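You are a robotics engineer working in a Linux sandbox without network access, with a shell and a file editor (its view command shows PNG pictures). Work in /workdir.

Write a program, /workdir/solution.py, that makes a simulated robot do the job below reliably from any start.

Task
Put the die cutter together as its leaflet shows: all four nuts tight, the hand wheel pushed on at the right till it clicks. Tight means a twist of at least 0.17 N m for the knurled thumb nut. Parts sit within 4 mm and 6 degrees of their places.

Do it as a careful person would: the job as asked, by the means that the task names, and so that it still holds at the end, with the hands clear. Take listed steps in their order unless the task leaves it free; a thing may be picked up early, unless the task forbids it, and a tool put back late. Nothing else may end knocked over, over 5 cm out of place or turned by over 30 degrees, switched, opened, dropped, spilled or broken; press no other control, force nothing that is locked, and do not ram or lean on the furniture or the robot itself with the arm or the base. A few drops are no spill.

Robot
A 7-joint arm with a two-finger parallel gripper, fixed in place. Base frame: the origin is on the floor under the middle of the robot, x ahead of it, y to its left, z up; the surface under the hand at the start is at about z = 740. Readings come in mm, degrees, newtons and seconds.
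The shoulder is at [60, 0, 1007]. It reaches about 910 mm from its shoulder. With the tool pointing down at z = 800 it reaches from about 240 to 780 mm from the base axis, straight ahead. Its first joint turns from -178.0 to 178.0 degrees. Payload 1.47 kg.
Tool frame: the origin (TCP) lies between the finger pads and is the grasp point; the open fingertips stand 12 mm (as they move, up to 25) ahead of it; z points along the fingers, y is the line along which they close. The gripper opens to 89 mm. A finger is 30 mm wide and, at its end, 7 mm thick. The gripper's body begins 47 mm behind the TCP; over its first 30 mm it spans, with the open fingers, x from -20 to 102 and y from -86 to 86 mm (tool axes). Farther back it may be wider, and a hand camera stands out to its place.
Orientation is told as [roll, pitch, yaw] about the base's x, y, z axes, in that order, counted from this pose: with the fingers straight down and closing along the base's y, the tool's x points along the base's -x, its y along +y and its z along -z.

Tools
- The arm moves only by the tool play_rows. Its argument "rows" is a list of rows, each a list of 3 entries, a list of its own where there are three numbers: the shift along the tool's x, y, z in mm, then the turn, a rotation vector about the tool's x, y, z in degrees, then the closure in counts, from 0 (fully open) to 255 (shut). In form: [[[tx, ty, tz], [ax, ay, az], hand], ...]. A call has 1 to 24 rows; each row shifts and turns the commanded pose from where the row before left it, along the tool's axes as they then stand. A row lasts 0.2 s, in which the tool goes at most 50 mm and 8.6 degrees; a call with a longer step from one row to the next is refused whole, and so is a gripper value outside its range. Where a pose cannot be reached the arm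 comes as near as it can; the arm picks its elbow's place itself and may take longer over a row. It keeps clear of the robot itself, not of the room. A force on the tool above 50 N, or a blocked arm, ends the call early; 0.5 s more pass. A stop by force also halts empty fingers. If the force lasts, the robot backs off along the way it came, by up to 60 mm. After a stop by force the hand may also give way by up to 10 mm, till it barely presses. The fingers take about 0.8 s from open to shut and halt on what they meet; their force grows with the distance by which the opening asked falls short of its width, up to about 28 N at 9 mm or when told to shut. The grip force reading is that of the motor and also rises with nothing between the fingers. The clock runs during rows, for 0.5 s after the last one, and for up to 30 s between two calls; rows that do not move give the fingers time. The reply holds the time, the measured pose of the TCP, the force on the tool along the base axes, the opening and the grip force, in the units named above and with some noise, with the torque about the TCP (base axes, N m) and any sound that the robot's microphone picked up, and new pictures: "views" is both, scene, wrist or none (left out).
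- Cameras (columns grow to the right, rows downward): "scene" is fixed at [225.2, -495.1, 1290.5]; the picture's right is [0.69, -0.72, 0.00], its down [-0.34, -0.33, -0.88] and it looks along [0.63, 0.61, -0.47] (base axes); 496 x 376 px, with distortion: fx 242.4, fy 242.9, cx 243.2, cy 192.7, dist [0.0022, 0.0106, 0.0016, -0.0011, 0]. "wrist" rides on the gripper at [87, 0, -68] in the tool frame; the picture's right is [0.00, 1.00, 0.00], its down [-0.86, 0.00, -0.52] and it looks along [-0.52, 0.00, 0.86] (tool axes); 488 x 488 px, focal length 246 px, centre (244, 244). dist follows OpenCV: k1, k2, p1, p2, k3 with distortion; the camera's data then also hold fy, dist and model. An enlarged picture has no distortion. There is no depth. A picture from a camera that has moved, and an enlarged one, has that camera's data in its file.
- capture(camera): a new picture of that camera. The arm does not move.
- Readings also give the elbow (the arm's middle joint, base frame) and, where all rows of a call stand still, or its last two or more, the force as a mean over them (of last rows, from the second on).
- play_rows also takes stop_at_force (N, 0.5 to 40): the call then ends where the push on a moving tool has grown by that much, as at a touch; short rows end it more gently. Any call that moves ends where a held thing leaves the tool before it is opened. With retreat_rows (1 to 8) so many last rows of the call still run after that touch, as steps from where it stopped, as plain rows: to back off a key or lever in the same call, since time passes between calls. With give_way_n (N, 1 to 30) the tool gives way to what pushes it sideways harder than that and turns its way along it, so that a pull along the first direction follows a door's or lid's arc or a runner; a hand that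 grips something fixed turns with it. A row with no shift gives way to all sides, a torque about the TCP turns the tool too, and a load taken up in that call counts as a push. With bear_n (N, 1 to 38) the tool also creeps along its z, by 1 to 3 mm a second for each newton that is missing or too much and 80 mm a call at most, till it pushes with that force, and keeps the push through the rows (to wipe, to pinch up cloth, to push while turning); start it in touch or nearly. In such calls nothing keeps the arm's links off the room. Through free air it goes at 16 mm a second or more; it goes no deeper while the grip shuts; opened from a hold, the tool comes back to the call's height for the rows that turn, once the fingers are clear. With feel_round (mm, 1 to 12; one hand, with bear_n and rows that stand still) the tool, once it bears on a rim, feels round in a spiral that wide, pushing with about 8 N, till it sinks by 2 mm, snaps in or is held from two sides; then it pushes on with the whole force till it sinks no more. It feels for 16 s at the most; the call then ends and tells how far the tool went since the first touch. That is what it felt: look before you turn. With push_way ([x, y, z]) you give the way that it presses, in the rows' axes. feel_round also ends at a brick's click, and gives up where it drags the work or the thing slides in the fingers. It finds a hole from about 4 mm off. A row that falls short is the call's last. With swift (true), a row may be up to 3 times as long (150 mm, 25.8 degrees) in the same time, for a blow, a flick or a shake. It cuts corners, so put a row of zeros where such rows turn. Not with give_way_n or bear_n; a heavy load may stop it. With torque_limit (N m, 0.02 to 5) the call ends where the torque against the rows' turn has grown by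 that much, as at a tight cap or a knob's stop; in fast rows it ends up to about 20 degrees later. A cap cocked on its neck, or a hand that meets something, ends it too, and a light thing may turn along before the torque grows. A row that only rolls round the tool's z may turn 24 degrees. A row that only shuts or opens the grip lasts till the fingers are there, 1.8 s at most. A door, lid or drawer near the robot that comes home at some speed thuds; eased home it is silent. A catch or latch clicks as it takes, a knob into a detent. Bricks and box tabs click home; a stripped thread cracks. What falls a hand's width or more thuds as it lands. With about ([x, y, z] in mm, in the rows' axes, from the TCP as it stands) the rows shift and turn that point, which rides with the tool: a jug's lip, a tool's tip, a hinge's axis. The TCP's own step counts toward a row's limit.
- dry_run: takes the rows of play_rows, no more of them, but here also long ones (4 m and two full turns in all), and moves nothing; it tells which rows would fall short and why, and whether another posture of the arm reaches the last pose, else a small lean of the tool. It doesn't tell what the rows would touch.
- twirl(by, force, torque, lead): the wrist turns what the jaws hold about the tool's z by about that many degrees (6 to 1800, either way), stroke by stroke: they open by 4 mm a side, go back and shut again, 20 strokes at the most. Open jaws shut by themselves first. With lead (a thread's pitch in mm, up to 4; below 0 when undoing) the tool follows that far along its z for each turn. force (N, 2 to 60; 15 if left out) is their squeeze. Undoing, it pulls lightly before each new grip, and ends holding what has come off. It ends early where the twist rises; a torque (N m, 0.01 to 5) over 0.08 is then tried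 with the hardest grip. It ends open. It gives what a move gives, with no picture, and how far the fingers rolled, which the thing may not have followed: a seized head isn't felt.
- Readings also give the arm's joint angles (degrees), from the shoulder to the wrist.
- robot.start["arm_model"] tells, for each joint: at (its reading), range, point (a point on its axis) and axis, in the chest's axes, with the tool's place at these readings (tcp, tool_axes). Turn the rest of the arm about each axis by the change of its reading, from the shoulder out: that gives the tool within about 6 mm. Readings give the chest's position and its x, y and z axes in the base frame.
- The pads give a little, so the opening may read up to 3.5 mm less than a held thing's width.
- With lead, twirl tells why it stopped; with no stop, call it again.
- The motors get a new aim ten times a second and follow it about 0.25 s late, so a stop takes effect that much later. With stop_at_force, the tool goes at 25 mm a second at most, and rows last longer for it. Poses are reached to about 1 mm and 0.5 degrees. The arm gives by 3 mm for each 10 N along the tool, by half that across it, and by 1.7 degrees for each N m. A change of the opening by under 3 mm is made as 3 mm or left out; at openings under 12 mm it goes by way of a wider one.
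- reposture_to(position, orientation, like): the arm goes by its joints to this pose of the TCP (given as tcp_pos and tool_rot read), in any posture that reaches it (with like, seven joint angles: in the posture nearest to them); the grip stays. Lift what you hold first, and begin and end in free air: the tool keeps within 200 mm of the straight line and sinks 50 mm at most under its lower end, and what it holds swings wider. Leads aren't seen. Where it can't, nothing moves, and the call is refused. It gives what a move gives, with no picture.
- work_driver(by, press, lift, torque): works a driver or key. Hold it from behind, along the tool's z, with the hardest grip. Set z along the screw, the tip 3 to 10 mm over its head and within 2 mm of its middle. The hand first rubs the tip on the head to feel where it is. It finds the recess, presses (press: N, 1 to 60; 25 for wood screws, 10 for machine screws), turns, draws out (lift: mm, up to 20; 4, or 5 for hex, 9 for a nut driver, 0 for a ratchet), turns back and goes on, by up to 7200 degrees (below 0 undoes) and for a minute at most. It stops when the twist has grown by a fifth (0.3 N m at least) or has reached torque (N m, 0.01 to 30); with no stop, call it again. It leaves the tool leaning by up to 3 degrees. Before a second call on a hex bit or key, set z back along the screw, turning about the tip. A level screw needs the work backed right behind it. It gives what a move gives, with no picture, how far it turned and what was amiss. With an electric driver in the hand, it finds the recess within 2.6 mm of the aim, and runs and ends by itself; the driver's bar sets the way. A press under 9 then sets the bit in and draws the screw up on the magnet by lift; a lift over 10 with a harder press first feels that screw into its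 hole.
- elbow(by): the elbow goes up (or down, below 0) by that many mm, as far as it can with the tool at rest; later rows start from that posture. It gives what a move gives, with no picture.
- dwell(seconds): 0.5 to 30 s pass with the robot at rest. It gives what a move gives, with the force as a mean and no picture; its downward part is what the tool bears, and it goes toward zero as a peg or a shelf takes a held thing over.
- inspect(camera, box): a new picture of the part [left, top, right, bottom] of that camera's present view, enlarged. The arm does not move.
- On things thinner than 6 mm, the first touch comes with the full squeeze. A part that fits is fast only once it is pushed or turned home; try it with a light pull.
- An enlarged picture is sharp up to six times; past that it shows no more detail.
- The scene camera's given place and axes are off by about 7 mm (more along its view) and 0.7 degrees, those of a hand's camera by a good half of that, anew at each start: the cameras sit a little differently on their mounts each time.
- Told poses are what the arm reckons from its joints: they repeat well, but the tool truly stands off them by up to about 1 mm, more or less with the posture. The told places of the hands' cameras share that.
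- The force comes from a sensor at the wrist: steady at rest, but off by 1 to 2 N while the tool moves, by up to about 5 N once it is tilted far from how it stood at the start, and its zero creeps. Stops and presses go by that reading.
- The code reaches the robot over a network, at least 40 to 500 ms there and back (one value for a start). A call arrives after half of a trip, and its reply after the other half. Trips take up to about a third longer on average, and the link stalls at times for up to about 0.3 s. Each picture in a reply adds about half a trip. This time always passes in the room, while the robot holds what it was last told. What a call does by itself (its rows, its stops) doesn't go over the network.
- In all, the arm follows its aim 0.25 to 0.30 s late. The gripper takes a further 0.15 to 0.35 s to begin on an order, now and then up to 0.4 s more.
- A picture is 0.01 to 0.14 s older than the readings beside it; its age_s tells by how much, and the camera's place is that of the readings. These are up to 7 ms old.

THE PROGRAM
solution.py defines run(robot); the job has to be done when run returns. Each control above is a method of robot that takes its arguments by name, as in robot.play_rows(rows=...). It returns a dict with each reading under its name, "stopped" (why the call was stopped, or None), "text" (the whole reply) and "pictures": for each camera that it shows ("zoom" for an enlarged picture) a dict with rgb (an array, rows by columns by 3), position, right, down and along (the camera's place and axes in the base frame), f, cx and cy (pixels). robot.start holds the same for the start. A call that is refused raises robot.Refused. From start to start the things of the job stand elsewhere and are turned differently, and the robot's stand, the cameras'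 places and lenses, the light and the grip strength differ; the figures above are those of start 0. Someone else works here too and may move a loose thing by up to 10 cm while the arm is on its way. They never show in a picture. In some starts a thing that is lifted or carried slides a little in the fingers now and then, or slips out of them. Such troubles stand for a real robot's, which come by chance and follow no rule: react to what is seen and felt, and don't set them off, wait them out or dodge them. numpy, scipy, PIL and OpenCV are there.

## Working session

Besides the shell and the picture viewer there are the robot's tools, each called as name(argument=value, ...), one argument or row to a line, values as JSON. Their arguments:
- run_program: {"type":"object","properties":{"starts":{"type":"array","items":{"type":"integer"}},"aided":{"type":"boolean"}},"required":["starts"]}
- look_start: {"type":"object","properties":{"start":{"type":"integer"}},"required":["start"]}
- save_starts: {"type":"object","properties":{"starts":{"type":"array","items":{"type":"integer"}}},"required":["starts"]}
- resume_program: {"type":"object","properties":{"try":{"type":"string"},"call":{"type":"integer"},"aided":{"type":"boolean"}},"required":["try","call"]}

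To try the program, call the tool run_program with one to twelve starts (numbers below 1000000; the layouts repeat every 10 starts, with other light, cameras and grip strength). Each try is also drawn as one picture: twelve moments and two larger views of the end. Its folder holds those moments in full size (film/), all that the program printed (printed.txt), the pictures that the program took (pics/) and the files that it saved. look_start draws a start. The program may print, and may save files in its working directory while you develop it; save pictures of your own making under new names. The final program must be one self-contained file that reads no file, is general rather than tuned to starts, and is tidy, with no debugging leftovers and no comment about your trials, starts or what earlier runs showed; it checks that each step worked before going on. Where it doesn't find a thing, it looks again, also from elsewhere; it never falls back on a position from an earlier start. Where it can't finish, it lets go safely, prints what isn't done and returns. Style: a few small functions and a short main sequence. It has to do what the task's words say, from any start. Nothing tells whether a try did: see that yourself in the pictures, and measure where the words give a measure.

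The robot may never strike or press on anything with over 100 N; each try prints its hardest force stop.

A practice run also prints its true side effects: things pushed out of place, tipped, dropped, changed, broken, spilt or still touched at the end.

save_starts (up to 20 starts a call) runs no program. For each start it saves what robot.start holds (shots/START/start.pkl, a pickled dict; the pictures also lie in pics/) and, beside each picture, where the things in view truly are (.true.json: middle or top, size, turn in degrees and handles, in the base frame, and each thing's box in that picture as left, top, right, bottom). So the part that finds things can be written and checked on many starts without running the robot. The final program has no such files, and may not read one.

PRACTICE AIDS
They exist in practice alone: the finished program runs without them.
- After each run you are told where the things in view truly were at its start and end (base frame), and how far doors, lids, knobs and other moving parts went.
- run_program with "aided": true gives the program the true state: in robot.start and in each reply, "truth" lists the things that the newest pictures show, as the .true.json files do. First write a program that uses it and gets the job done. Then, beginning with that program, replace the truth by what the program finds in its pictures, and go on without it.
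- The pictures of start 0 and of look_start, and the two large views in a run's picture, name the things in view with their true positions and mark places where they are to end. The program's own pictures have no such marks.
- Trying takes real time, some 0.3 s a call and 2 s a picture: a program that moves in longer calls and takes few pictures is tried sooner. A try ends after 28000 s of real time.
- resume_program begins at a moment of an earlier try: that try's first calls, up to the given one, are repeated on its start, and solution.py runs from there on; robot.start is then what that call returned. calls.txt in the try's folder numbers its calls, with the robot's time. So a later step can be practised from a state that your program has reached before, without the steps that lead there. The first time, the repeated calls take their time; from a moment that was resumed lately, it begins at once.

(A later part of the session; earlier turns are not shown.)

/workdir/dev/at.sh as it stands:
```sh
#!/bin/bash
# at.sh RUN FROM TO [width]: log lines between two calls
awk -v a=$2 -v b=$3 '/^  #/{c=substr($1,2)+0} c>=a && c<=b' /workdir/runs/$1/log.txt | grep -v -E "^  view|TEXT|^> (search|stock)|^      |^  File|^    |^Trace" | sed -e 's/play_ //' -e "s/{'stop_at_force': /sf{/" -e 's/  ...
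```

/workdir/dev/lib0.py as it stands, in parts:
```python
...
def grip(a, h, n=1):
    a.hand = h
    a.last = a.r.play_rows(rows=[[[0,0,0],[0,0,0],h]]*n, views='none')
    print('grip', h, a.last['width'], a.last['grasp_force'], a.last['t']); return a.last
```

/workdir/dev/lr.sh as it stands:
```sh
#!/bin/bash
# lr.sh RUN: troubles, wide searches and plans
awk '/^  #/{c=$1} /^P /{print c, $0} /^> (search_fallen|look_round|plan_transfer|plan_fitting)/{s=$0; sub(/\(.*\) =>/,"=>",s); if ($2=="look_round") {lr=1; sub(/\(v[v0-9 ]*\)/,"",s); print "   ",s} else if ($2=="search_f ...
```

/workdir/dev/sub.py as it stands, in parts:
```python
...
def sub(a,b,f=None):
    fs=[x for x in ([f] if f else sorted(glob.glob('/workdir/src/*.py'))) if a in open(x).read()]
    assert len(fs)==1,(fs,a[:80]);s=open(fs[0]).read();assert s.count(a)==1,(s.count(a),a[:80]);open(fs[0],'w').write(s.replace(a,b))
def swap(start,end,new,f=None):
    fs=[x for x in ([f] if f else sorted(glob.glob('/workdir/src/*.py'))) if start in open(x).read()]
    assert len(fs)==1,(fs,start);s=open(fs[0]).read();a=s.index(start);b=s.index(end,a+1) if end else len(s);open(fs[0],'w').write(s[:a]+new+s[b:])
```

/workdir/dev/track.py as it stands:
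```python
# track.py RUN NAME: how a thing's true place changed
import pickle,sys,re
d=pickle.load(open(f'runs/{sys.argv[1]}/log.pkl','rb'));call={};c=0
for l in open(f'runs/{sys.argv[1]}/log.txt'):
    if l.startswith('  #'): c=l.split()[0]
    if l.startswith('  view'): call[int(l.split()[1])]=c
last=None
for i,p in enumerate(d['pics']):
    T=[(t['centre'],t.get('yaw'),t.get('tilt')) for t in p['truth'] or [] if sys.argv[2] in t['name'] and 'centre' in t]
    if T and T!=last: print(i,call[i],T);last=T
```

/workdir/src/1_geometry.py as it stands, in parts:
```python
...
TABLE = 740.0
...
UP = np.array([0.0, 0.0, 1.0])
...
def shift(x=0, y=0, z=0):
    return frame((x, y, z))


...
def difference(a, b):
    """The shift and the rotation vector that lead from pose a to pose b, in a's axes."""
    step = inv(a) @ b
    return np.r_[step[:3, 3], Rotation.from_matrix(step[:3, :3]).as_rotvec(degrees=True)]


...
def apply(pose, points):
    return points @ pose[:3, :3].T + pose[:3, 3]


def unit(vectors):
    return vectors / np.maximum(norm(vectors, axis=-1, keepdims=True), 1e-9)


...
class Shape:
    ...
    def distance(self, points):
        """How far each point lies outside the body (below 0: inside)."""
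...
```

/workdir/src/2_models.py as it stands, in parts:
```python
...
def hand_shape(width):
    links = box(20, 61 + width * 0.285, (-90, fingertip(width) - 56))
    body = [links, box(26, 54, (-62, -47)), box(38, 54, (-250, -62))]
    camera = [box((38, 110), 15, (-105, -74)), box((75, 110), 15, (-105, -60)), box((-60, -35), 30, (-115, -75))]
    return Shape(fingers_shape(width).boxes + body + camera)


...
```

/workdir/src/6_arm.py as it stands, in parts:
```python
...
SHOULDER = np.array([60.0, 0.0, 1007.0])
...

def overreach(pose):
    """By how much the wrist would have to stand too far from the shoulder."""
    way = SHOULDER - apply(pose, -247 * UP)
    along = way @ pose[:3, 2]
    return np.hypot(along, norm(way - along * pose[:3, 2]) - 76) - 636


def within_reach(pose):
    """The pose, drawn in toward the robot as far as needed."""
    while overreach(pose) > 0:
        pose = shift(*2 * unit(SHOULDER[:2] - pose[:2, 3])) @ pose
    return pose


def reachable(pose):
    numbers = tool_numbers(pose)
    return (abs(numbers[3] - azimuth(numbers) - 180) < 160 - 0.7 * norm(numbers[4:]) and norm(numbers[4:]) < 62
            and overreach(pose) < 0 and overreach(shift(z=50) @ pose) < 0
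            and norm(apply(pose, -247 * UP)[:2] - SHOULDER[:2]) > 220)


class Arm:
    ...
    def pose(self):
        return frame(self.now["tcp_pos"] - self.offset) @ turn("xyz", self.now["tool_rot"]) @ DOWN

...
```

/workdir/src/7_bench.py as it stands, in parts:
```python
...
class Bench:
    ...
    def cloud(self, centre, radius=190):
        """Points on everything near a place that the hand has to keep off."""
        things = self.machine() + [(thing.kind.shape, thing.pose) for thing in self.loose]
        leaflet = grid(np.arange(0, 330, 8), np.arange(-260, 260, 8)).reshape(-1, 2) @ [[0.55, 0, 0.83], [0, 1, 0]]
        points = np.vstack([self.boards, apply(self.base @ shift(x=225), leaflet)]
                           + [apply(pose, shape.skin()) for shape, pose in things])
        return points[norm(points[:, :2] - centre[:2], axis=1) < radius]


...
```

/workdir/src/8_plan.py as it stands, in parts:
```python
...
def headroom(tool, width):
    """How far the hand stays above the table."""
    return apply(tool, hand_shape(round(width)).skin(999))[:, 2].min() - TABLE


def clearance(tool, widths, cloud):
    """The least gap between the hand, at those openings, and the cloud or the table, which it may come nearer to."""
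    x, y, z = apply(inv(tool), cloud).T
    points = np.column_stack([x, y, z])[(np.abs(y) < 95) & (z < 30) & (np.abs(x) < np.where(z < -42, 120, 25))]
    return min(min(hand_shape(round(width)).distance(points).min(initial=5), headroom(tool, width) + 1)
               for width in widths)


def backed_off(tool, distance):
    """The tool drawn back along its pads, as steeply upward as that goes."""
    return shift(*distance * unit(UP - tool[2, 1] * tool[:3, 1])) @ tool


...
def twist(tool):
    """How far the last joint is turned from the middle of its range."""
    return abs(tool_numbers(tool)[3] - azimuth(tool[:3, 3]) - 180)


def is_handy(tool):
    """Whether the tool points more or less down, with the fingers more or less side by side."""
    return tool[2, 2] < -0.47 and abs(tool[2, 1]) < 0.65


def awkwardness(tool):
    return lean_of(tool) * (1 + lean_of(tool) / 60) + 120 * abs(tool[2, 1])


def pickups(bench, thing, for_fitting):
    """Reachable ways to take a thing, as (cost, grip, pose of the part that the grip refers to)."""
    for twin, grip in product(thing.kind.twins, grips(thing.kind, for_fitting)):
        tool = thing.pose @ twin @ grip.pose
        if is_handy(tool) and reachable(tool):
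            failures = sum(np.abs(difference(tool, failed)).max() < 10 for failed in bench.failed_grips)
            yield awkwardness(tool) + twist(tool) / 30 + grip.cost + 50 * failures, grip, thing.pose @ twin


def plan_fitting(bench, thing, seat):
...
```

View /workdir/runs/023_start109/film.png

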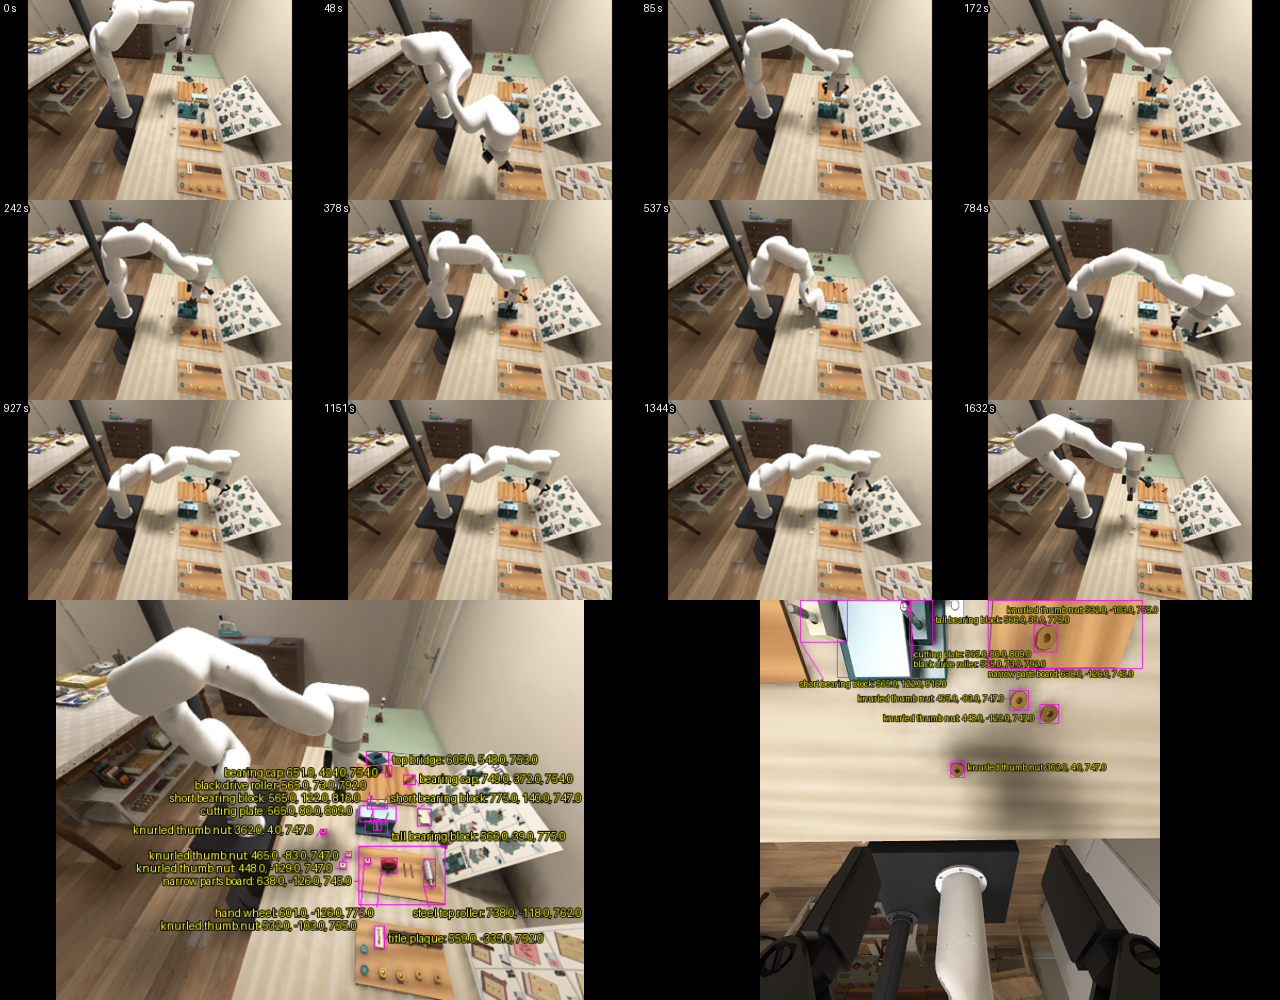

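```bash
cd /workdir && bash dev/at.sh 023_start107 183 345 200 | grep -v "^> best" | grep -v -E "^ #[0-9]+ t[0-9]+ [0-9]+ \[[0-9.,-]*92[0-9]\.[0-9]\].*w 88.8" | sed -e 's/ | J.*//' | head -90
```

```text
 #183 t290 2 [704.7,-261.2,781.2] [-0.2,-0.1,89.0] F [1.4,-0.6,0.5] w 27.5
> take ( drive roller[703.6 -261.1 761.2 0.3 0. -0.7]s0.83 (v40 v41) grip(w28 b7.2 [-0. -0. 19.8 180. 0. -90. ]) [703.6 -261.1 761.2 0.3 0. -0.7]) => None
 #184 t292 7 sf{20} [704.4,-261.2,810.3] [0.2,-0.2,89.0] F [0.0,-0.4,-3.6] w 27.5
 #185 t294 6 [698.3,-258.9,923.2] [0.2,-0.2,89.0] F [0.0,-0.3,-3.9] w 27.5
 #186 t299 21 [410.5,30.6,922.9] [-54.9,0.0,-179.9] F [0.6,-0.8,-2.9] w 27.5
 #187 t300 1 [410.9,29.8,917.7] [-54.9,-0.1,180.0] F [0.5,-0.6,-2.9] w 27.5
 #188 t301 1 [410.9,29.7,917.8] [-54.9,-0.1,180.0] F [0.3,-0.5,0.4] w 41.9 heard: thud
! line_up TROUBLE INJECTED table 0 step 2 drive roller
! lower_on TROUBLE INJECTED table 0 step 2 drive roller
P Trying again: INJECTED table 0 step 2 drive roller.
 #189 t302 1 [410.2,29.6,951.1] [-55.0,0.2,-180.0] F [0.5,-0.4,0.3] w 41.9
 #190 t305 10 [648.8,10.9,951.0] [0.1,-0.2,133.0] F [0.6,-0.3,0.1] w 41.9
 #191 t306 1 [648.5,11.7,922.8] [0.0,-0.2,133.0] F [0.5,-0.6,0.3] w 41.9
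 #192 t309 1 [647.3,11.2,921.3] [0.0,-0.2,133.0] F [0.4,-0.4,0.4] w 88.7
 #193 t310 1 [647.4,11.2,921.5] [0.0,-0.2,133.0] F [0.3,-0.4,0.3] w 88.7
 #195 t313 12 [584.2,13.4,921.2] [0.2,0.2,-137.3] F [0.6,-0.3,0.2] w 88.7
 #196 t314 1 [584.6,13.4,921.6] [0.2,0.2,-137.4] F [0.5,-0.3,0.1] w 88.7
> likeness sits drive roller 0.01 [-0.4 -1.4 0.1 -1.2 -0. -0. ]
> sits ( drive roller [0. 0. 52.5 0. 0. 0. ]) => False
= state 197 2
= state 197 2
 #198 t320 22 [452.1,10.6,922.3] [0.0,0.2,64.9] F [0.2,-0.5,0.3] w 88.7
 #199 t320 1 [452.3,10.4,922.2] [0.0,0.3,65.0] F [0.3,-0.5,0.2] w 88.7
 #201 t323 8 [447.2,55.7,921.7] [-0.1,0.2,124.6] F [0.3,-0.4,0.2] w 88.7
 #202 t324 1 [447.3,55.5,921.8] [-0.2,0.2,124.5] F [0.2,-0.4,0.2] w 88.7
 #204 t326 9 [407.0,73.9,922.0] [-0.3,-0.2,-174.9] F [0.4,-0.4,0.3] w 88.7
 #205 t327 1 [407.2,74.6,921.9] [-0.3,-0.2,-175.1] F [0.5,-0.4,0.2] w 88.7
 #207 t330 8 [370.5,48.8,922.2] [-0.1,0.2,-114.9] F [0.2,-0.4,0.4] w 88.7
 #208 t331 1 [370.8,48.8,922.2] [-0.1,0.2,-115.1] F [0.3,-0.4,0.3] w 88.7
 #210 t333 8 [372.8,5.0,922.1] [0.0,-0.3,-55.3] F [0.3,-0.3,0.3] w 88.7
 #211 t334 1 [372.9,5.0,922.1] [0.0,-0.3,-55.5] F [0.2,-0.4,0.2] w 88.7
 #213 t366 3 [460.9,6.8,999.9] [-0.1,-0.2,-55.5] F [0.6,-0.5,0.2] w 88.7
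 #214 t367 repos 0 {'position': [459.9576281016823,5.82200337310074,1000.0],'orientation': [0,0,304.5],'like': [0.8339700015920558,0.0,0.0,110.0,0.0,70.0,-123.66602999840795]} [460.1,5.9,999.4] [-0.1,
 #215 t372 22 [438.0,63.5,923.3] [0.1,-0.2,139.9] F [0.3,-0.5,0.3] w 88.7
 #216 t373 1 [438.1,63.4,923.6] [0.1,-0.1,140.1] F [0.3,-0.5,0.3] w 88.7
 #218 t376 12 [375.3,60.2,921.4] [0.0,0.3,-130.2] F [0.4,-0.4,0.3] w 88.7
 #219 t377 1 [375.7,60.1,921.5] [-0.1,0.3,-130.4] F [0.4,-0.4,0.2] w 88.7
> make_sure ( drive roller[409. 29.5 916.6 -123.3 2.4 -1.6]s0.07 (v45 v46 v47 v48 v49 v50 v51)) => drive roller[409.3 28.6 916.6 123.6 -3.9 177.5]s0.11
> look_round ( drive roller[410.1 29.2 917.7 -125.1 0.1 0. ]s0.00) => (drive roller[409.3 28.6 916.6 123.6 -3.9 177.5]s0.11 (v45 v46 v47 v48 v49 v50 v51))
 #221 t384 24 [327.1,-217.6,949.2] [-0.1,-0.2,56.3] F [0.4,-0.3,0.2] w 88.7
 #222 t385 1 [325.2,-229.2,950.9] [-0.1,-0.2,49.4] F [0.4,-0.4,0.2] w 88.7
 #223 t386 1 [325.1,-229.1,950.9] [-0.1,-0.2,49.5] F [0.3,-0.4,0.1] w 88.7
 #225 t387 4 [392.5,-113.6,949.3] [0.1,0.1,71.0] F [0.1,-0.9,0.2] w 88.7
 #226 t388 1 [392.4,-113.9,949.4] [0.0,0.0,70.9] F [0.2,-0.6,0.1] w 88.7
 #228 t390 4 [410.6,18.5,949.6] [0.1,0.2,92.9] F [0.3,-0.7,0.4] w 88.7
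 #229 t391 1 [410.6,18.3,949.4] [0.1,0.1,92.9] F [0.3,-0.5,0.3] w 88.7
 #231 t393 4 [378.7,148.7,950.1] [0.0,0.0,115.0] F [0.4,-0.4,0.3] w 88.7
 #232 t394 1 [378.6,148.7,950.3] [-0.1,-0.1,114.9] F [0.3,-0.5,0.2] w 88.7
 #234 t395 2 [423.8,169.7,999.4] [0.0,-0.1,114.9] F [0.3,-0.4,0.1] w 88.7
 #235 t396 repos 0 {'position': [422.52516552618715,169.04290686157336,1000.0],'orientation': [0,0,114.8999127334931],'like': [24.999304936307,0.0,0.0,110.0,0.0,70.0,90.0993922028139]} [422.0,169.1,10
 #236 t398 4 [301.0,256.4,950.0] [0.0,0.1,137.1] F [0.4,-0.5,0.3] w 88.7
 #237 t400 1 [300.9,256.3,949.8] [0.0,0.1,137.1] F [0.4,-0.6,0.3] w 88.7
 #239 t402 4 [184.8,327.8,950.2] [0.0,0.0,159.0] F [0.7,-0.7,0.4] w 88.7
 #240 t403 1 [185.2,327.4,949.9] [0.0,-0.1,158.9] F [0.4,-0.6,0.2] w 88.7
 #242 t404 2 [203.6,375.1,999.7] [0.1,-0.1,158.9] F [0.2,-0.6,0.1] w 88.7
 #243 t406 repos 0 {'position': [202.17685329465806,373.87931527062216,1000.0],'orientation': [0,0,158.9],'like': [69.17945586785987,0.0,0.0,110.0,0.0,70.0,90.27945586785987]} [201.9,373.8,999.4] [-0.
 #244 t411 24 [297.1,464.3,949.7] [-0.2,0.0,-26.9] F [0.2,-0.8,0.2] w 88.7
 #245 t412 1 [297.0,463.9,949.6] [-0.2,0.0,-27.1] F [0.3,-0.7,0.3] w 88.7
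 #247 t414 5 [440.2,355.5,950.9] [0.0,0.0,-46.9] F [0.1,-1.0,0.3] w 88.7
 #248 t415 1 [440.2,355.1,950.4] [0.0,-0.2,-46.8] F [0.1,-0.6,0.3] w 88.7
 #250 t417 5 [538.9,203.7,949.7] [0.1,0.3,-67.3] F [0.1,-0.5,0.1] w 88.7
 #251 t418 1 [538.6,203.7,949.8] [0.2,0.2,-67.2] F [0.1,-0.6,0.2] w 88.7
 #253 t420 5 [580.1,27.5,950.5] [-0.2,-0.2,-86.9] F [0.2,-0.6,0.2] w 88.7
 #254 t421 1 [580.1,27.8,950.6] [-0.2,-0.2,-86.9] F [0.2,-0.6,0.3] w 88.7
 #256 t423 5 [557.0,-151.4,948.9] [0.1,0.4,-107.3] F [0.0,-0.3,-0.1] w 88.7
 #257 t424 1 [557.1,-151.0,949.2] [0.1,0.3,-107.2] F [0.4,-0.6,0.3] w 88.7
 #259 t425 4 [443.5,-116.5,1000.3] [0.0,-0.1,-107.2] F [-0.1,-0.4,0.3] w 88.7
 #260 t427 repos 0 {'position': [442.57107552230383,-116.78772270109422,1000.0],'orientation': [0,0,252.79973819994765],'like': [-16.975892388829802,0.0,0.0,110.0,0.0,70.0,-89.77563058877746]} [442.6,
 #261 t429 6 [476.2,-311.5,950.7] [-0.1,0.0,-127.0] F [0.1,-0.6,0.3] w 88.7
 #262 t431 1 [475.2,-311.7,949.7] [-0.2,0.0,-127.0] F [0.3,-0.3,0.0] w 88.7
 #264 t437 23 [643.3,-320.9,950.1] [-0.1,0.0,61.1] F [0.2,-0.8,0.3] w 88.7
 #265 t439 1 [642.1,-321.2,950.0] [0.0,0.0,61.2] F [0.4,-0.7,0.3] w 88.7
 #267 t441 4 [700.6,-184.3,950.0] [-0.2,0.1,73.8] F [0.4,-1.3,0.4] w 88.7
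 #268 t442 1 [700.9,-183.2,950.3] [-0.3,0.0,73.8] F [0.2,-0.8,0.3] w 88.7
 #270 t444 4 [724.9,-34.2,950.5] [-0.1,0.0,86.9] F [0.1,-1.0,-0.1] w 88.7
 #271 t444 1 [724.9,-34.7,950.5] [-0.1,0.0,86.9] F [0.3,-0.6,0.2] w 88.7
 #273 t446 4 [715.8,115.9,949.8] [-0.1,0.0,99.7] F [0.1,-1.5,0.0] w 88.7
 #274 t447 1 [715.7,116.3,950.1] [-0.1,-0.2,99.8] F [0.4,-0.6,0.4] w 88.7
 #276 t449 4 [673.5,259.0,949.3] [0.1,0.0,113.1] F [0.2,-0.7,0.4] w 88.7
 #277 t451 1 [673.3,260.0,949.4] [0.1,0.0,113.1] F [0.2,-0.7,0.4] w 88.7
 #279 t453 4 [599.5,390.9,949.9] [0.1,0.0,126.0] F [0.8,-1.2,0.4] w 88.7
 #280 t454 1 [598.9,391.3,949.8] [0.1,-0.1,126.0] F [0.4,-0.7,0.4] w 88.7
 #282 t456 4 [496.7,503.3,949.3] [0.2,0.1,139.0] F [0.1,-0.4,0.4] w 88.7
 #283 t456 1 [497.0,502.9,949.4] [0.2,0.1,138.9] F [0.1,-0.7,0.4] w 88.7
 #285 t459 4 [373.8,586.9,949.6] [-0.1,0.2,151.8] F [0.2,-0.6,0.4] w 88.7
 #286 t460 1 [373.4,588.2,949.7] [-0.1,0.2,151.8] F [0.2,-0.7,0.4] w 88.7
 #288 t493 8 [437.7,277.7,921.4] [-0.1,0.0,167.7] F [0.1,-0.6,0.2] w 88.7
 #289 t494 1 [438.0,277.5,921.3] [0.1,0.1,167.6] F [0.3,-0.8,0.4] w 88.7
 #291 t497 12 [383.3,243.6,921.3] [-0.2,0.1,-102.3] F [0.2,-0.7,0.4] w 88.7
 #292 t498 1 [383.7,243.7,921.5] [-0.2,0.1,-102.5] F [0.2,-0.7,0.6] w 88.7
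```

```bash
cd /workdir && for d in runs/022_* runs/023_*; do echo "== $d"; awk '/^  #/{c=$1} /heard:.*thud/ && /^  #/{print "   thud", c} /^P /{print "   ", c, $0}' $d/log.txt | sed -e 's/P Trying again: //' | cut -c1-70 | tr -s ' ' | tr '\n' ';'; echo; done
```

```text
== runs/022_start30
 #103 the tall block slipped out of the fingers.; thud #370; #370 the short block slipped out of the fingers.; thud #412; #412 the short block slipped out of the fingers.; thud #715; #715 the bridge slipped out of the fingers.;
== runs/022_start31

== runs/022_start32
 #100 the tall block slipped out of the fingers.; #523 the short block slipped out of the fingers.;
== runs/022_start33
 #454 the bridge is no longer where it was.; #566 the fingers missed the nut.;
== runs/022_start34

== runs/022_start35
 #160 the tall block slipped out of the fingers.; thud #556; #556 the cap slipped out of the fingers.; #735 the nut slipped out of the fingers.; #777 the nut slipped out of the fingers.; thud #856; #856 the nut slipped out of the fingers.; thud #1153; #1153 the nut slipped out of the fingers.; thud #1154; #1502 P Giving up: the nut was not found. Not fitted: nut, hand wh;
== runs/022_start36

== runs/022_start37

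== runs/022_start38

== runs/022_start39
 #858 the hand wheel sits askew in the fingers.; #1272 the hand wheel does not click on.; #1336 the hand wheel sits askew in the fingers.;
== runs/023_start106
 thud #102; #102 INJECTED table 0 step 0 tall block.; thud #260; #260 the tall block slipped out of the fingers.; #290 INJECTED machine 0 step 2 drive roller.; #476 the cap slipped out of the fingers.; #625 the bridge slipped out of the fingers.; #699 INJECTED machine 29 step 9 bridge.; thud #840; #840 INJECTED machine 29 step 11 nut.; thud #1003; #1003 INJECTED table 0 step 12 nut.; thud #1045; #1045 the nut slipped out of the fingers.; thud #1046; #1313 the fingers missed the nut.; #1683 P Giving up: the nut was not found. Not fitted: nut, hand wh;
== runs/023_start107
 thud #188; #188 INJECTED table 0 step 2 drive roller.; thud #418; #418 INJECTED machine 81 step 4 short block.; #459 the short block slipped out of the fingers.; #648 INJECTED machine 69 step 6 steel roller.; thud #977; #977 INJECTED table 0 step 11 nut.; #1018 the nut slipped out of the fingers.; thud #1305; #1305 INJECTED machine 60 step 14 hand wheel.;
== runs/023_start108
 #185 INJECTED machine 78 step 2 drive roller.; #268 INJECTED machine 0 step 3 cutting plate.; #376 INJECTED machine 15 step 6 steel roller.; thud #524; #524 INJECTED machine 77 step 7 cap.; #708 INJECTED machine 63 step 8 cap.; #853 INJECTED machine 5 step 9 bridge.;
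== runs/023_start109
 thud #267; #267 INJECTED table 0 step 4 short block.; #378 INJECTED machine 12 step 5 short block.; #486 the hand did not get down to the short block.; #536 the hand did not get down to the short block.; #574 the hand did not get down to the short block.; #612 the hand did not get down to the short block.; #662 the hand did not get down to the short block.; #700 the hand did not get down to the short block.; #738 the hand did not get down to the short block.; #788 the hand did not get down to the short block.; #826 the hand did not get down to the short block.; #864 the hand did not get down to the short block.; #914 the hand did not get down to the short block.; #922 P Giving up: the short block could not be fitted. Not fitted:;
== runs/023_start110
 #428 INJECTED machine 0 step 7 cap.; #629 the nut slipped out of the fingers.; thud #766; #766 the nut slipped out of the fingers.; #808 the nut slipped out of the fingers.; #883 the fingers missed the nut.; thud #1080; #1080 INJECTED machine 24 step 14 hand wheel.;
== runs/023_start112
 thud #244; #244 INJECTED table 0 step 2 drive roller.; #466 the short block slipped out of the fingers.; #501 the short block is no longer where it was.; #648 the short block is no longer where it was.; #726 INJECTED machine 18 step 5 short block.; #848 INJECTED machine 0 step 6 steel roller.; thud #879; #879 INJECTED machine 52 step 7 cap.; thud #992; #992 the cap slipped out of the fingers.; #1167 INJECTED machine 0 step 9 bridge.;
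```

```bash
cd /workdir && bash dev/lr.sh 023_start106 200 | tail -32; python dev/track.py 023_start106 'knurled thumb nut' 2>&1 | tail -30
```

```text
 > plan_fitting => (grip(w12 b10 [0 -0 27 180 0 -0 ]) [541 142 870 11 0 5] None) cpu0
#840 P INJECTED machine 29 step 11 nut.
 > search => nut[538 -25 753 -177 0 -180 ]s0.82 cpu10
 > look_round => (nut[537 -25 753 175 -2 -90]s0.80 ) cpu61
 > plan_transfer => (grip(w22 b5 [-6 0 -22 0 -15 180 ]) [537 -25 753 -179 4 29] [360 -10 754 -180 75 -121]) cpu25
#1003 P INJECTED table 0 step 12 nut.
 > search => nut[324 -98 750 5 -5 8]s0.95 cpu5
 > look_round => (nut[324 -98 750 -3 2 -171]s0.89 ) cpu6
 > plan_fitting => (grip(w22 b9 [0 -0 20 180 0 -0]) [324 -98 750 0 -4 54 ] None) cpu0
#1045 P the nut slipped out of the fingers.
 > search => nut[443 -162 762 -175 77 -35]s0.39 cpu4
 > search_fallen => nut[323 -98 913 -176 -2 54]s0.00 cpu19
 > look_round => (nut[443 -165 762 -18 -50 -160]s0.38 ) cpu68
 > plan_fitting => (grip(w22 b9 [0 -0 20 180 0 -0]) [451 -165 750 0 3 45 ] None) cpu0
 > search => nut[456 666 761 3 66 95]s0.38 cpu7
 > search_fallen => nut[439 673 750 93 0 178]s0.44 cpu31
 > look_round => (nut[440 674 742 -98 0 -179]s0.15 ) cpu38
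 > plan_transfer => (grip(w22 b4 [18 -0 18 180 30 -0 ]) [498 669 751 -51 -85 142] [360 -190 752 0 0 -32]) cpu2
#1313 P the fingers missed the nut.
 > search => nut[405 674 750 -155 87 -62]s0.40 cpu8
 > search_fallen => nut[444 674 749 91 -0 -179]s0.41 cpu52
 > look_round => (nut[441 671 752 72 -19 10 ]s0.32 ) cpu108
 > search => nut[456 673 750 4 81 94]s0.39 cpu6
 > search_fallen => nut[674 673 748 91 -0 -178]s0.43 cpu31
 > look_round => (nut[677 673 744 -66 64 19]s0.29 ) cpu69
 > search => nut[440 667 760 -3 69 84]s0.39 cpu6
 > search_fallen => nut[419 667 760 70 1 177]s0.42 cpu31
 > look_round => (nut[422 666 762 -68 9 4]s0.34 ) cpu68
 > search => nut[383 675 749 -167 84 -75]s0.41 cpu8
 > search_fallen => nut[362 675 749 95 -0 -179]s0.43 cpu41
 > look_round => (nut[360 673 749 -45 52 -143]s0.33 ) cpu97
#1683 P Giving up: the nut was not found Not fitted: nut, hand wheel.
0 #3 [([399.0, 71.0, 747.0], -76.0, 0), ([563.0, -2.0, 755.0], 105.0, 0), ([407.0, -18.0, 747.0], 20.0, 0), ([451.0, -166.0, 747.0], -15.0, 0)]
167 #782 [([592.0, 171.0, 884.0], -160.0, 2), ([563.0, -2.0, 755.0], 105.0, 0), ([407.0, -18.0, 747.0], 20.0, 0), ([451.0, -166.0, 747.0], -15.0, 0)]
169 #796 [([592.0, 171.0, 865.0], -158.0, 0), ([563.0, -2.0, 755.0], 105.0, 0), ([407.0, -18.0, 747.0], 20.0, 0), ([451.0, -166.0, 747.0], -15.0, 0)]
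171 #817 [([592.0, 171.0, 859.0], -172.0, 0), ([563.0, -2.0, 755.0], 105.0, 0), ([407.0, -18.0, 747.0], 20.0, 0), ([451.0, -166.0, 747.0], -15.0, 0)]
176 #845 [([592.0, 171.0, 859.0], -172.0, 0), ([563.0, -2.0, 755.0], 106.0, 0), ([537.0, -25.0, 755.0], 55.0, 180), ([451.0, -166.0, 747.0], -15.0, 0)]
186 #886 [([592.0, 171.0, 859.0], -172.0, 0), ([563.0, -2.0, 755.0], 106.0, 0), ([359.0, -12.0, 805.0], -64.0, 109), ([451.0, -166.0, 747.0], -15.0, 0)]
187 #897 [([592.0, 171.0, 859.0], -172.0, 0), ([563.0, -2.0, 755.0], 106.0, 0), ([353.0, -11.0, 751.0], -31.0, 90), ([451.0, -166.0, 747.0], -15.0, 0)]
190 #915 [([592.0, 171.0, 859.0], -172.0, 0), ([563.0, -2.0, 755.0], 106.0, 0), ([359.0, -10.0, 802.0], 7.0, 1), ([451.0, -166.0, 747.0], -15.0, 0)]
191 #926 [([592.0, 171.0, 859.0], -172.0, 0), ([563.0, -2.0, 755.0], 106.0, 0), ([359.0, -11.0, 747.0], 9.0, 0), ([451.0, -166.0, 747.0], -15.0, 0)]
194 #944 [([592.0, 171.0, 859.0], -172.0, 0), ([563.0, -2.0, 755.0], 106.0, 0), ([537.0, 89.0, 885.0], -60.0, 3), ([451.0, -166.0, 747.0], -15.0, 0)]
196 #958 [([592.0, 171.0, 859.0], -172.0, 0), ([563.0, -2.0, 755.0], 106.0, 0), ([538.0, 89.0, 865.0], -60.0, 0), ([451.0, -166.0, 747.0], -15.0, 0)]
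198 #979 [([592.0, 171.0, 859.0], -172.0, 0), ([563.0, -2.0, 755.0], 106.0, 0), ([538.0, 89.0, 859.0], -71.0, 0), ([451.0, -166.0, 747.0], -15.0, 0)]
203 #1008 [([592.0, 171.0, 859.0], -172.0, 0), ([323.0, -99.0, 747.0], -56.0, 0), ([538.0, 89.0, 859.0], -71.0, 0), ([451.0, -166.0, 747.0], -15.0, 0)]
213 #1050 [([592.0, 171.0, 859.0], -172.0, 0), ([296.0, 129.0, 7.0], -95.0, 0), ([538.0, 89.0, 859.0], -71.0, 0), ([451.0, -166.0, 747.0], -15.0, 0)]
245 #1165 [([592.0, 171.0, 859.0], -172.0, 0), ([296.0, 129.0, 7.0], -95.0, 0), ([538.0, 89.0, 859.0], -71.0, 0), ([592.0, 89.0, 884.0], -60.0, 3)]
247 #1179 [([592.0, 171.0, 859.0], -172.0, 0), ([296.0, 129.0, 7.0], -95.0, 0), ([538.0, 89.0, 859.0], -71.0, 0), ([592.0, 89.0, 865.0], -63.0, 0)]
249 #1200 [([592.0, 171.0, 859.0], -172.0, 0), ([296.0, 129.0, 7.0], -95.0, 0), ([538.0, 89.0, 859.0], -71.0, 0), ([592.0, 89.0, 859.0], -80.0, 0)]
```

```bash
cd /workdir && cat dev/sub.py; cat dev/t8.py; cat dev/build.py | head -40
```

```text
import glob
def sub(a,b,f=None):
    fs=[x for x in ([f] if f else sorted(glob.glob('/workdir/src/*.py'))) if a in open(x).read()]
    assert len(fs)==1,(fs,a[:80]);s=open(fs[0]).read();assert s.count(a)==1,(s.count(a),a[:80]);open(fs[0],'w').write(s.replace(a,b))
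def swap(start,end,new,f=None):
    fs=[x for x in ([f] if f else sorted(glob.glob('/workdir/src/*.py'))) if start in open(x).read()]
    assert len(fs)==1,(fs,start);s=open(fs[0]).read();a=s.index(start);b=s.index(end,a+1) if end else len(s);open(fs[0],'w').write(s[:a]+new+s[b:])
exec(open('/workdir/dev/common.py').read())
KN={k.name:k for k,_ in STEPS}
d=pickle.load(open(f'tmp/stock0.pkl','rb'));B=Bench.__new__(Bench);B.base=d['base'];B.boards=d['boards'];B.fitted=[];B.failed_grips=[];B.loose=[]
extra={BRIDGE:[turn('x',154),turn('y',121),turn('x',180)],TALL:[turn('y',90)],SHORT:[turn('y',90)],CAP:[turn('y',90)],PLATE:[turn('x',90)],DRIVE:[],STEEL:[],NUT:[turn('x',51),turn('x',176)],WHEEL:[]}
for kind in list(extra)[int(sys.argv[1])::2]:
    place=next(p for k,p in STEPS if k is kind)
    print(kind.name,[p6(r)[3:5].round().tolist() for r in settings(kind)],len(kind.tumbles()))
    for rest in kind.rests[1:]+extra[kind]:
        th=Thing(kind,shift(400,-150)@turn('z',40)@kind.lying(rest,TABLE));out=[]
        for k in range(4):
            t=time.time();p=plan_fitting(B,th,B.base@place)
            if p: out.append('fit');break
            p=plan_transfer(B,th)
            if not p: out.append('FAIL');break
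            out.append(f'w{p[0].width} b{p[0].bite:.1f} l{lean_of(p[1]@p[0].pose):.0f}/{lean_of(p[2]@p[0].pose):.0f} ->{p6(p[2])[3:5].round()} up{kind.lowest(p[2])-740:.0f} {time.time()-t:.0f}s')
            th=Thing(kind,p[2])
            if kind is NUT and 100<kind.tilt(p[2])<110: th=Thing(kind,shift(*p[2][:2,3])@kind.lying(frame(axes=p[2][:3,:3])@turn('y',-15),TABLE))
            elif not any(angle(p[2][2,:3],r[2,:3])<1 for r in kind.rests): th=Thing(kind,shift(*p[2][:2,3])@kind.lying(UPRIGHT,TABLE))
        print('  ',p6(rest)[3:5].round(),out)
import glob,sys,pickle
s=''.join(open(f).read() for f in sorted(glob.glob('/workdir/src/*.py')))
if 'final' not in sys.argv:
    for f in sys.argv[1:]:
        if '@' in f:
            r,c=f.split('@');st=pickle.load(open(f'/workdir/runs/{r}/log.pkl','rb'))['states']
            s+=f'\n_RESUME=({c},{pickle.dumps(st[int(c)])!r})\n'
        else: s+='\n'+open(f).read()
    s+='\nTRACE="'+open('/workdir/dev/trace.txt').read().strip()+'".split()\n'+open('/workdir/dev/debug.py').read()
open('/workdir/solution.py','w').write(s);compile(s,'s','exec')
```

```bash
cd /workdir && cp -r src tmp/src_ctx5 && (python dev/t8.py 0 > tmp/t8a_old.txt 2>&1 & python dev/t8.py 1 > tmp/t8b_old.txt 2>&1; wait) ; python - <<'E'
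import sys; sys.path.insert(0,'dev')
from sub import *
swap('def overreach(pose):','def within_reach','''def wrist(pose):
    """Where the wrist joint stands: behind the tool, and off its axis toward the shoulder."""
    back = apply(pose, -247 * UP)
    way = SHOULDER - back
    return back + 76 * unit(way - (way @ pose[:3, 2]) * pose[:3, 2])


def overreach(pose):
    """By how much the wrist would have to stand too far from the shoulder."""
    return norm(wrist(pose) - SHOULDER) - 636


''')
sub('''            and overreach(pose) < 0 and overreach(shift(z=50) @ pose) < 0
''','''            and overreach(pose) < 0 and overreach(shift(z=50) @ pose) < 0 and wrist(pose)[2] > TABLE + 80
''')
swap('def clearance(tool, widths, cloud):','def backed_off','''def clearance(tool, widths, cloud):
    """The least gap of the wrist, and of the hand at those openings, to the cloud or the table."""
    x, y, z = apply(inv(tool), cloud).T
    points = np.column_stack([x, y, z])[(np.abs(y) < 95) & (z < 30) & (np.abs(x) < np.where(z < -42, 120, 25))]
    gaps = [min(hand_shape(round(width)).distance(points).min(initial=5), headroom(tool, width) + 1)
            for width in widths]
    return min(*gaps, norm(cloud - wrist(tool), axis=1).min() - 100)


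''')
sub('''        """Points on everything near a place that the hand has to keep off."""''','''        """Points on everything that the arm has to keep off: what is near a place, and what is tall."""''')
sub('''        return points[norm(points[:, :2] - centre[:2], axis=1) < radius]''','''        return points[(norm(points[:, :2] - centre[:2], axis=1) < radius) | (points[:, 2] > TABLE + 60)]''')
sub('''        if is_handy(tool) and reachable(tool):
            failures = sum(np.abs(difference(tool, failed)).max() < 10 for failed in bench.failed_grips)
            yield awkwardness(tool) + twist(tool) / 30 + grip.cost + 50 * failures, grip, thing.pose @ twin
''','''        if is_handy(tool) and reachable(tool):
            failures = sum(np.abs(difference(tool, failed)).max() < 10 for failed in bench.failed_grips)
            if failures < 3:
                yield awkwardness(tool) + twist(tool) / 30 + grip.cost + 50 * failures, grip, thing.pose @ twin
''')
E
head -20 dev/common.py; (python dev/t8.py 0 > tmp/t8a.txt 2>&1 & python dev/t8.py 1 > tmp/t8b.txt 2>&1; wait); cat tmp/t8a_old.txt tmp/t8b_old.txt | cut -c1-200; echo ======; cat tmp/t8a.txt tmp/t8b.txt | cut -c1-200
```

```text
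import sys,pickle,glob,json,os,time
from PIL import Image, ImageDraw
for f in sorted(glob.glob('/workdir/src/*.py')): exec(compile(open(f).read(),f,'exec'))
np.set_printoptions(precision=2,suppress=True,linewidth=170)
def draw(view,items,scale=1.5,col=(255,0,255)):
    im=cv2.resize(view.image.astype(np.uint8),None,fx=scale,fy=scale,interpolation=cv2.INTER_CUBIC)
    for k,(shape,T) in enumerate(items):
        P=apply(T,shape.outline(apply(inv(T),view.eye))[:,:3]);P=P[view.shows(P,items[:k]+items[k+1:])]
        for u in (view.project(P)+.5)*scale-.5: cv2.circle(im,(int(u[0]*16),int(u[1]*16)),14,col,-1,cv2.LINE_AA,4)
    return im
def sheet(ims,cols,path='/workdir/tmp/m.png'):
    ims=list(ims)
    while len(ims)%cols: ims.append(ims[0]*0)
    Image.fromarray(np.vstack([np.hstack(ims[i:i+cols]) for i in range(0,len(ims),cols)])).save(path)
def truth(s):
    seen={}
    for f in glob.glob(f'/workdir/shots/{s%10}/pics/*.true.json')+glob.glob(f'/workdir/shots/{s%10+10}/pics/*.true.json'):
        for t in json.load(open(f))['things']:
            if 'centre' in t and not any(k[0]==t['name'] and norm(np.subtract(k[1],t['centre']))<15 for k in seen): seen[(t['name'],tuple(t['centre']))]=t
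    return list(seen.values())
<sys>:0: UserWarning: Gimbal lock detected. Setting third angle to zero since it is not possible to uniquely determine all angles.
bridge [[0.0, 0.0], [25.0, 0.0], [0.0, 25.0], [60.0, 0.0], [0.0, 60.0]] 46
   [154.   0.] ['w76 b12.1 l49/45 ->[60.  0.] up0 10s', 'fit']
   [180.  59.] ['w5 b15.0 l53/52 ->[60.  0.] up0 1s', 'fit']
   [180.   0.] ['FAIL']
short block [[0.0, 0.0], [0.0, 25.0], [90.0, 0.0], [180.0, 0.0]] 46
   [90.  0.] ['w76 b9.1 l30/60 ->[0. 0.] up0 13s', 'fit']
   [180.   0.] ['w76 b11.5 l30/60 ->[90.  0.] up3 3s', 'w76 b10.0 l45/45 ->[0. 0.] up0 2s', 'fit']
   [-0. 90.] ['w14 b10.0 l45/45 ->[0. 0.] up0 3s', 'fit']
cutting plate [[0.0, 0.0], [25.0, 0.0], [0.0, 25.0], [60.0, 0.0], [0.0, 60.0]] 24
   [90.  0.] ['w6 b15.0 l0/30 ->[60.  0.] up0 9s', 'fit']
steel roller [[0.0, 0.0], [25.0, 0.0], [60.0, 0.0]] 5
hand wheel [[0.0, 0.0], [90.0, 0.0], [-90.0, 0.0]] 9
   [90.  0.] ['w54 b6.6 l30/60 ->[0. 0.] up0 10s', 'fit']
   [-90.   0.] ['w54 b7.2 l45/45 ->[0. 0.] up0 6s', 'fit']
<sys>:0: UserWarning: Gimbal lock detected. Setting third angle to zero since it is not possible to uniquely determine all angles.
tall block [[0.0, 0.0], [0.0, 25.0], [90.0, 0.0], [180.0, 0.0]] 46
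   [90.  0.] ['w76 b9.1 l30/60 ->[0. 0.] up0 13s', 'fit']
   [180.   0.] ['w76 b11.3 l30/60 ->[90.  0.] up3 3s', 'w76 b10.0 l45/45 ->[0. 0.] up0 1s', 'fit']
   [-0. 90.] ['w14 b10.0 l45/45 ->[0. 0.] up0 2s', 'fit']
cap [[0.0, 0.0], [25.0, 0.0], [0.0, 25.0], [0.0, 60.0], [90.0, 0.0]] 24
   [90.  0.] ['w76 b7.1 l30/60 ->[0. 0.] up7 6s', 'fit']
   [-0. 90.] ['w14 b8.1 l45/45 ->[0. 0.] up1 3s', 'fit']
drive roller [[0.0, 0.0], [25.0, 0.0], [60.0, 0.0]] 9
nut [[0.0, 0.0], [25.0, 0.0], [0.0, 25.0], [0.0, 35.0], [60.0, 0.0], [0.0, 60.0], [-0.0, 90.0], [180.0, 75.0], [180.0, 0.0]] 9
   [ 0. 35.] ['fit']
   [-0. 90.] ['w22.5 b5.6 l30/60 ->[0. 0.] up6 8s', 'fit']
   [180.  75.] ['w22.5 b4.3 l45/35 ->[ 0. 25.] up0 6s', 'fit']
   [180.   0.] ['w22.5 b4.6 l15/60 ->[180.  75.] up2 7s', 'w22.5 b5.6 l30/60 ->[0. 0.] up6 4s', 'fit']
   [51.  0.] ['w22.5 b7.1 l36/15 ->[0. 0.] up0 5s', 'fit']
   [176.   0.] ['w22.5 b5.8 l11/60 ->[180.  75.] up3 9s', 'w22.5 b5.6 l30/60 ->[0. 0.] up6 5s', 'fit']
======
<sys>:0: UserWarning: Gimbal lock detected. Setting third angle to zero since it is not possible to uniquely determine all angles.
bridge [[0.0, 0.0], [25.0, 0.0], [0.0, 25.0], [60.0, 0.0], [0.0, 60.0]] 46
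   [154.   0.] ['w76 b12.1 l49/45 ->[60.  0.] up0 9s', 'fit']
   [180.  59.] ['w5 b15.0 l53/52 ->[60.  0.] up0 1s', 'fit']
   [180.   0.] ['FAIL']
short block [[0.0, 0.0], [0.0, 25.0], [90.0, 0.0], [180.0, 0.0]] 46
   [90.  0.] ['w76 b9.1 l30/60 ->[0. 0.] up0 13s', 'fit']
   [180.   0.] ['w76 b11.5 l30/60 ->[90.  0.] up3 3s', 'w76 b10.0 l45/45 ->[0. 0.] up0 2s', 'fit']
   [-0. 90.] ['w14 b10.0 l45/45 ->[0. 0.] up0 3s', 'fit']
cutting plate [[0.0, 0.0], [25.0, 0.0], [0.0, 25.0], [60.0, 0.0], [0.0, 60.0]] 24
   [90.  0.] ['w6 b15.0 l0/30 ->[60.  0.] up0 9s', 'fit']
steel roller [[0.0, 0.0], [25.0, 0.0], [60.0, 0.0]] 5
hand wheel [[0.0, 0.0], [90.0, 0.0], [-90.0, 0.0]] 9
   [90.  0.] ['w54 b6.6 l30/60 ->[0. 0.] up0 15s', 'fit']
   [-90.   0.] ['w54 b7.2 l45/45 ->[0. 0.] up0 7s', 'fit']
<sys>:0: UserWarning: Gimbal lock detected. Setting third angle to zero since it is not possible to uniquely determine all angles.
tall block [[0.0, 0.0], [0.0, 25.0], [90.0, 0.0], [180.0, 0.0]] 46
   [90.  0.] ['w76 b9.1 l30/60 ->[0. 0.] up0 14s', 'fit']
   [180.   0.] ['w76 b11.3 l30/60 ->[90.  0.] up3 3s', 'w76 b10.0 l45/45 ->[0. 0.] up0 2s', 'fit']
   [-0. 90.] ['w14 b10.0 l45/45 ->[0. 0.] up0 3s', 'fit']
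cap [[0.0, 0.0], [25.0, 0.0], [0.0, 25.0], [0.0, 60.0], [90.0, 0.0]] 24
   [90.  0.] ['w76 b7.1 l30/60 ->[0. 0.] up7 7s', 'fit']
   [-0. 90.] ['w14 b8.1 l45/45 ->[0. 0.] up1 3s', 'fit']
drive roller [[0.0, 0.0], [25.0, 0.0], [60.0, 0.0]] 9
nut [[0.0, 0.0], [25.0, 0.0], [0.0, 25.0], [0.0, 35.0], [60.0, 0.0], [0.0, 60.0], [-0.0, 90.0], [180.0, 75.0], [180.0, 0.0]] 9
   [ 0. 35.] ['fit']
   [-0. 90.] ['w22.5 b5.6 l30/60 ->[0. 0.] up6 8s', 'fit']
   [180.  75.] ['w22.5 b4.3 l45/35 ->[ 0. 25.] up0 8s', 'fit']
   [180.   0.] ['w22.5 b4.6 l15/60 ->[180.  75.] up2 13s', 'w22.5 b5.6 l30/60 ->[0. 0.] up6 5s', 'fit']
   [51.  0.] ['w22.5 b7.1 l36/15 ->[0. 0.] up0 4s', 'fit']
   [176.   0.] ['w22.5 b5.8 l11/60 ->[180.  75.] up3 8s', 'w22.5 b5.6 l30/60 ->[0. 0.] up6 4s', 'fit']
```

```bash
cd /workdir && cat dev/short.py; python dev/build.py 023_start109@386 && echo ok
```

```text
# practice only: stop after so many more parts
def assemble(bench):
    for kind, place in STEPS[len(bench.fitted):][:MORE]:
        fit_part(bench, kind, place)
        if kind is NUT:
            place = tighten(bench, place)
        bench.fitted.append(Thing(kind, bench.base @ place))
    straighten_plate(bench)
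MORE = 1
ok
```

resume_program(
  try="023_start109",
  call=386,
  aided=true,
)

```text
start 109: the program ran to its end; ended at 2755 s after 868 calls; force stops 0; side effects: none; picture: runs/024_start109/film.png
truly, at the start (base frame, mm): tall bearing block middle [706.0, 149.0, 763.0], turned 83.0 degrees; tall bearing block middle [680.0, 23.0, 763.0], turned 175.0 degrees; short bearing block middle [619.0, 182.0, 764.0], turned -22.0 degrees; short bearing block middle [445.0, 179.0, 758.0], turned 11.0 degrees; bearing cap middle [651.0, 424.0, 754.0], turned -172.0 degrees; bearing cap middle [749.0, 372.0, 754.0], turned 138.0 degrees; cutting plate middle [684.0, 267.0, 759.0], turned -90.0 degrees; top bridge middle [605.0, 548.0, 753.0], turned -56.0 degrees; black drive roller middle [673.0, -124.0, 762.0], turned -1.0 degrees; steel top roller middle [738.0, -118.0, 762.0], turned -1.0 degrees; hand wheel middle [601.0, -126.0, 775.0], turned -73.0 degrees; knurled thumb nut middle [362.0, 4.0, 747.0], turned 79.0 degrees; knurled thumb nut middle [532.0, -103.0, 755.0], turned 89.0 degrees; knurled thumb nut middle [465.0, -83.0, 747.0], turned 120.0 degrees; knurled thumb nut middle [448.0, -129.0, 747.0], turned -24.0 degrees; wide parts board middle [624.0, 342.0, 748.0], turned -90.0 degrees
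truly, at the end (base frame, mm): tall bearing block middle [566.0, 39.0, 775.0], turned 90.0 degrees; tall bearing block middle [565.0, 121.0, 775.0], turned 90.0 degrees; short bearing block middle [566.0, 39.0, 816.0], turned -90.0 degrees; short bearing block middle [565.0, 122.0, 816.0], turned 90.0 degrees; bearing cap middle [565.0, 121.0, 841.0], turned -90.0 degrees; bearing cap middle [565.0, 39.0, 841.0], turned 90.0 degrees; cutting plate middle [565.0, 80.0, 809.0], turned -90.0 degrees; top bridge middle [565.0, 81.0, 860.0], turned -90.0 degrees; black drive roller middle [565.0, 74.0, 792.0], turned 0.0 degrees; hand wheel middle [565.0, 14.0, 792.0], turned 0.0 degrees; knurled thumb nut middle [592.0, 121.0, 859.0], turned 147.0 degrees; knurled thumb nut middle [538.0, 39.0, 859.0], turned 3.0 degrees; knurled thumb nut middle [592.0, 39.0, 859.0], turned 89.0 degrees; knurled thumb nut middle [538.0, 121.0, 859.0], turned -80.0 degrees; narrow parts board middle [638.0, -126.0, 745.0], turned -91.0 degrees; title plaque middle [559.0, -335.0, 752.0], turned -90.0 degrees
```

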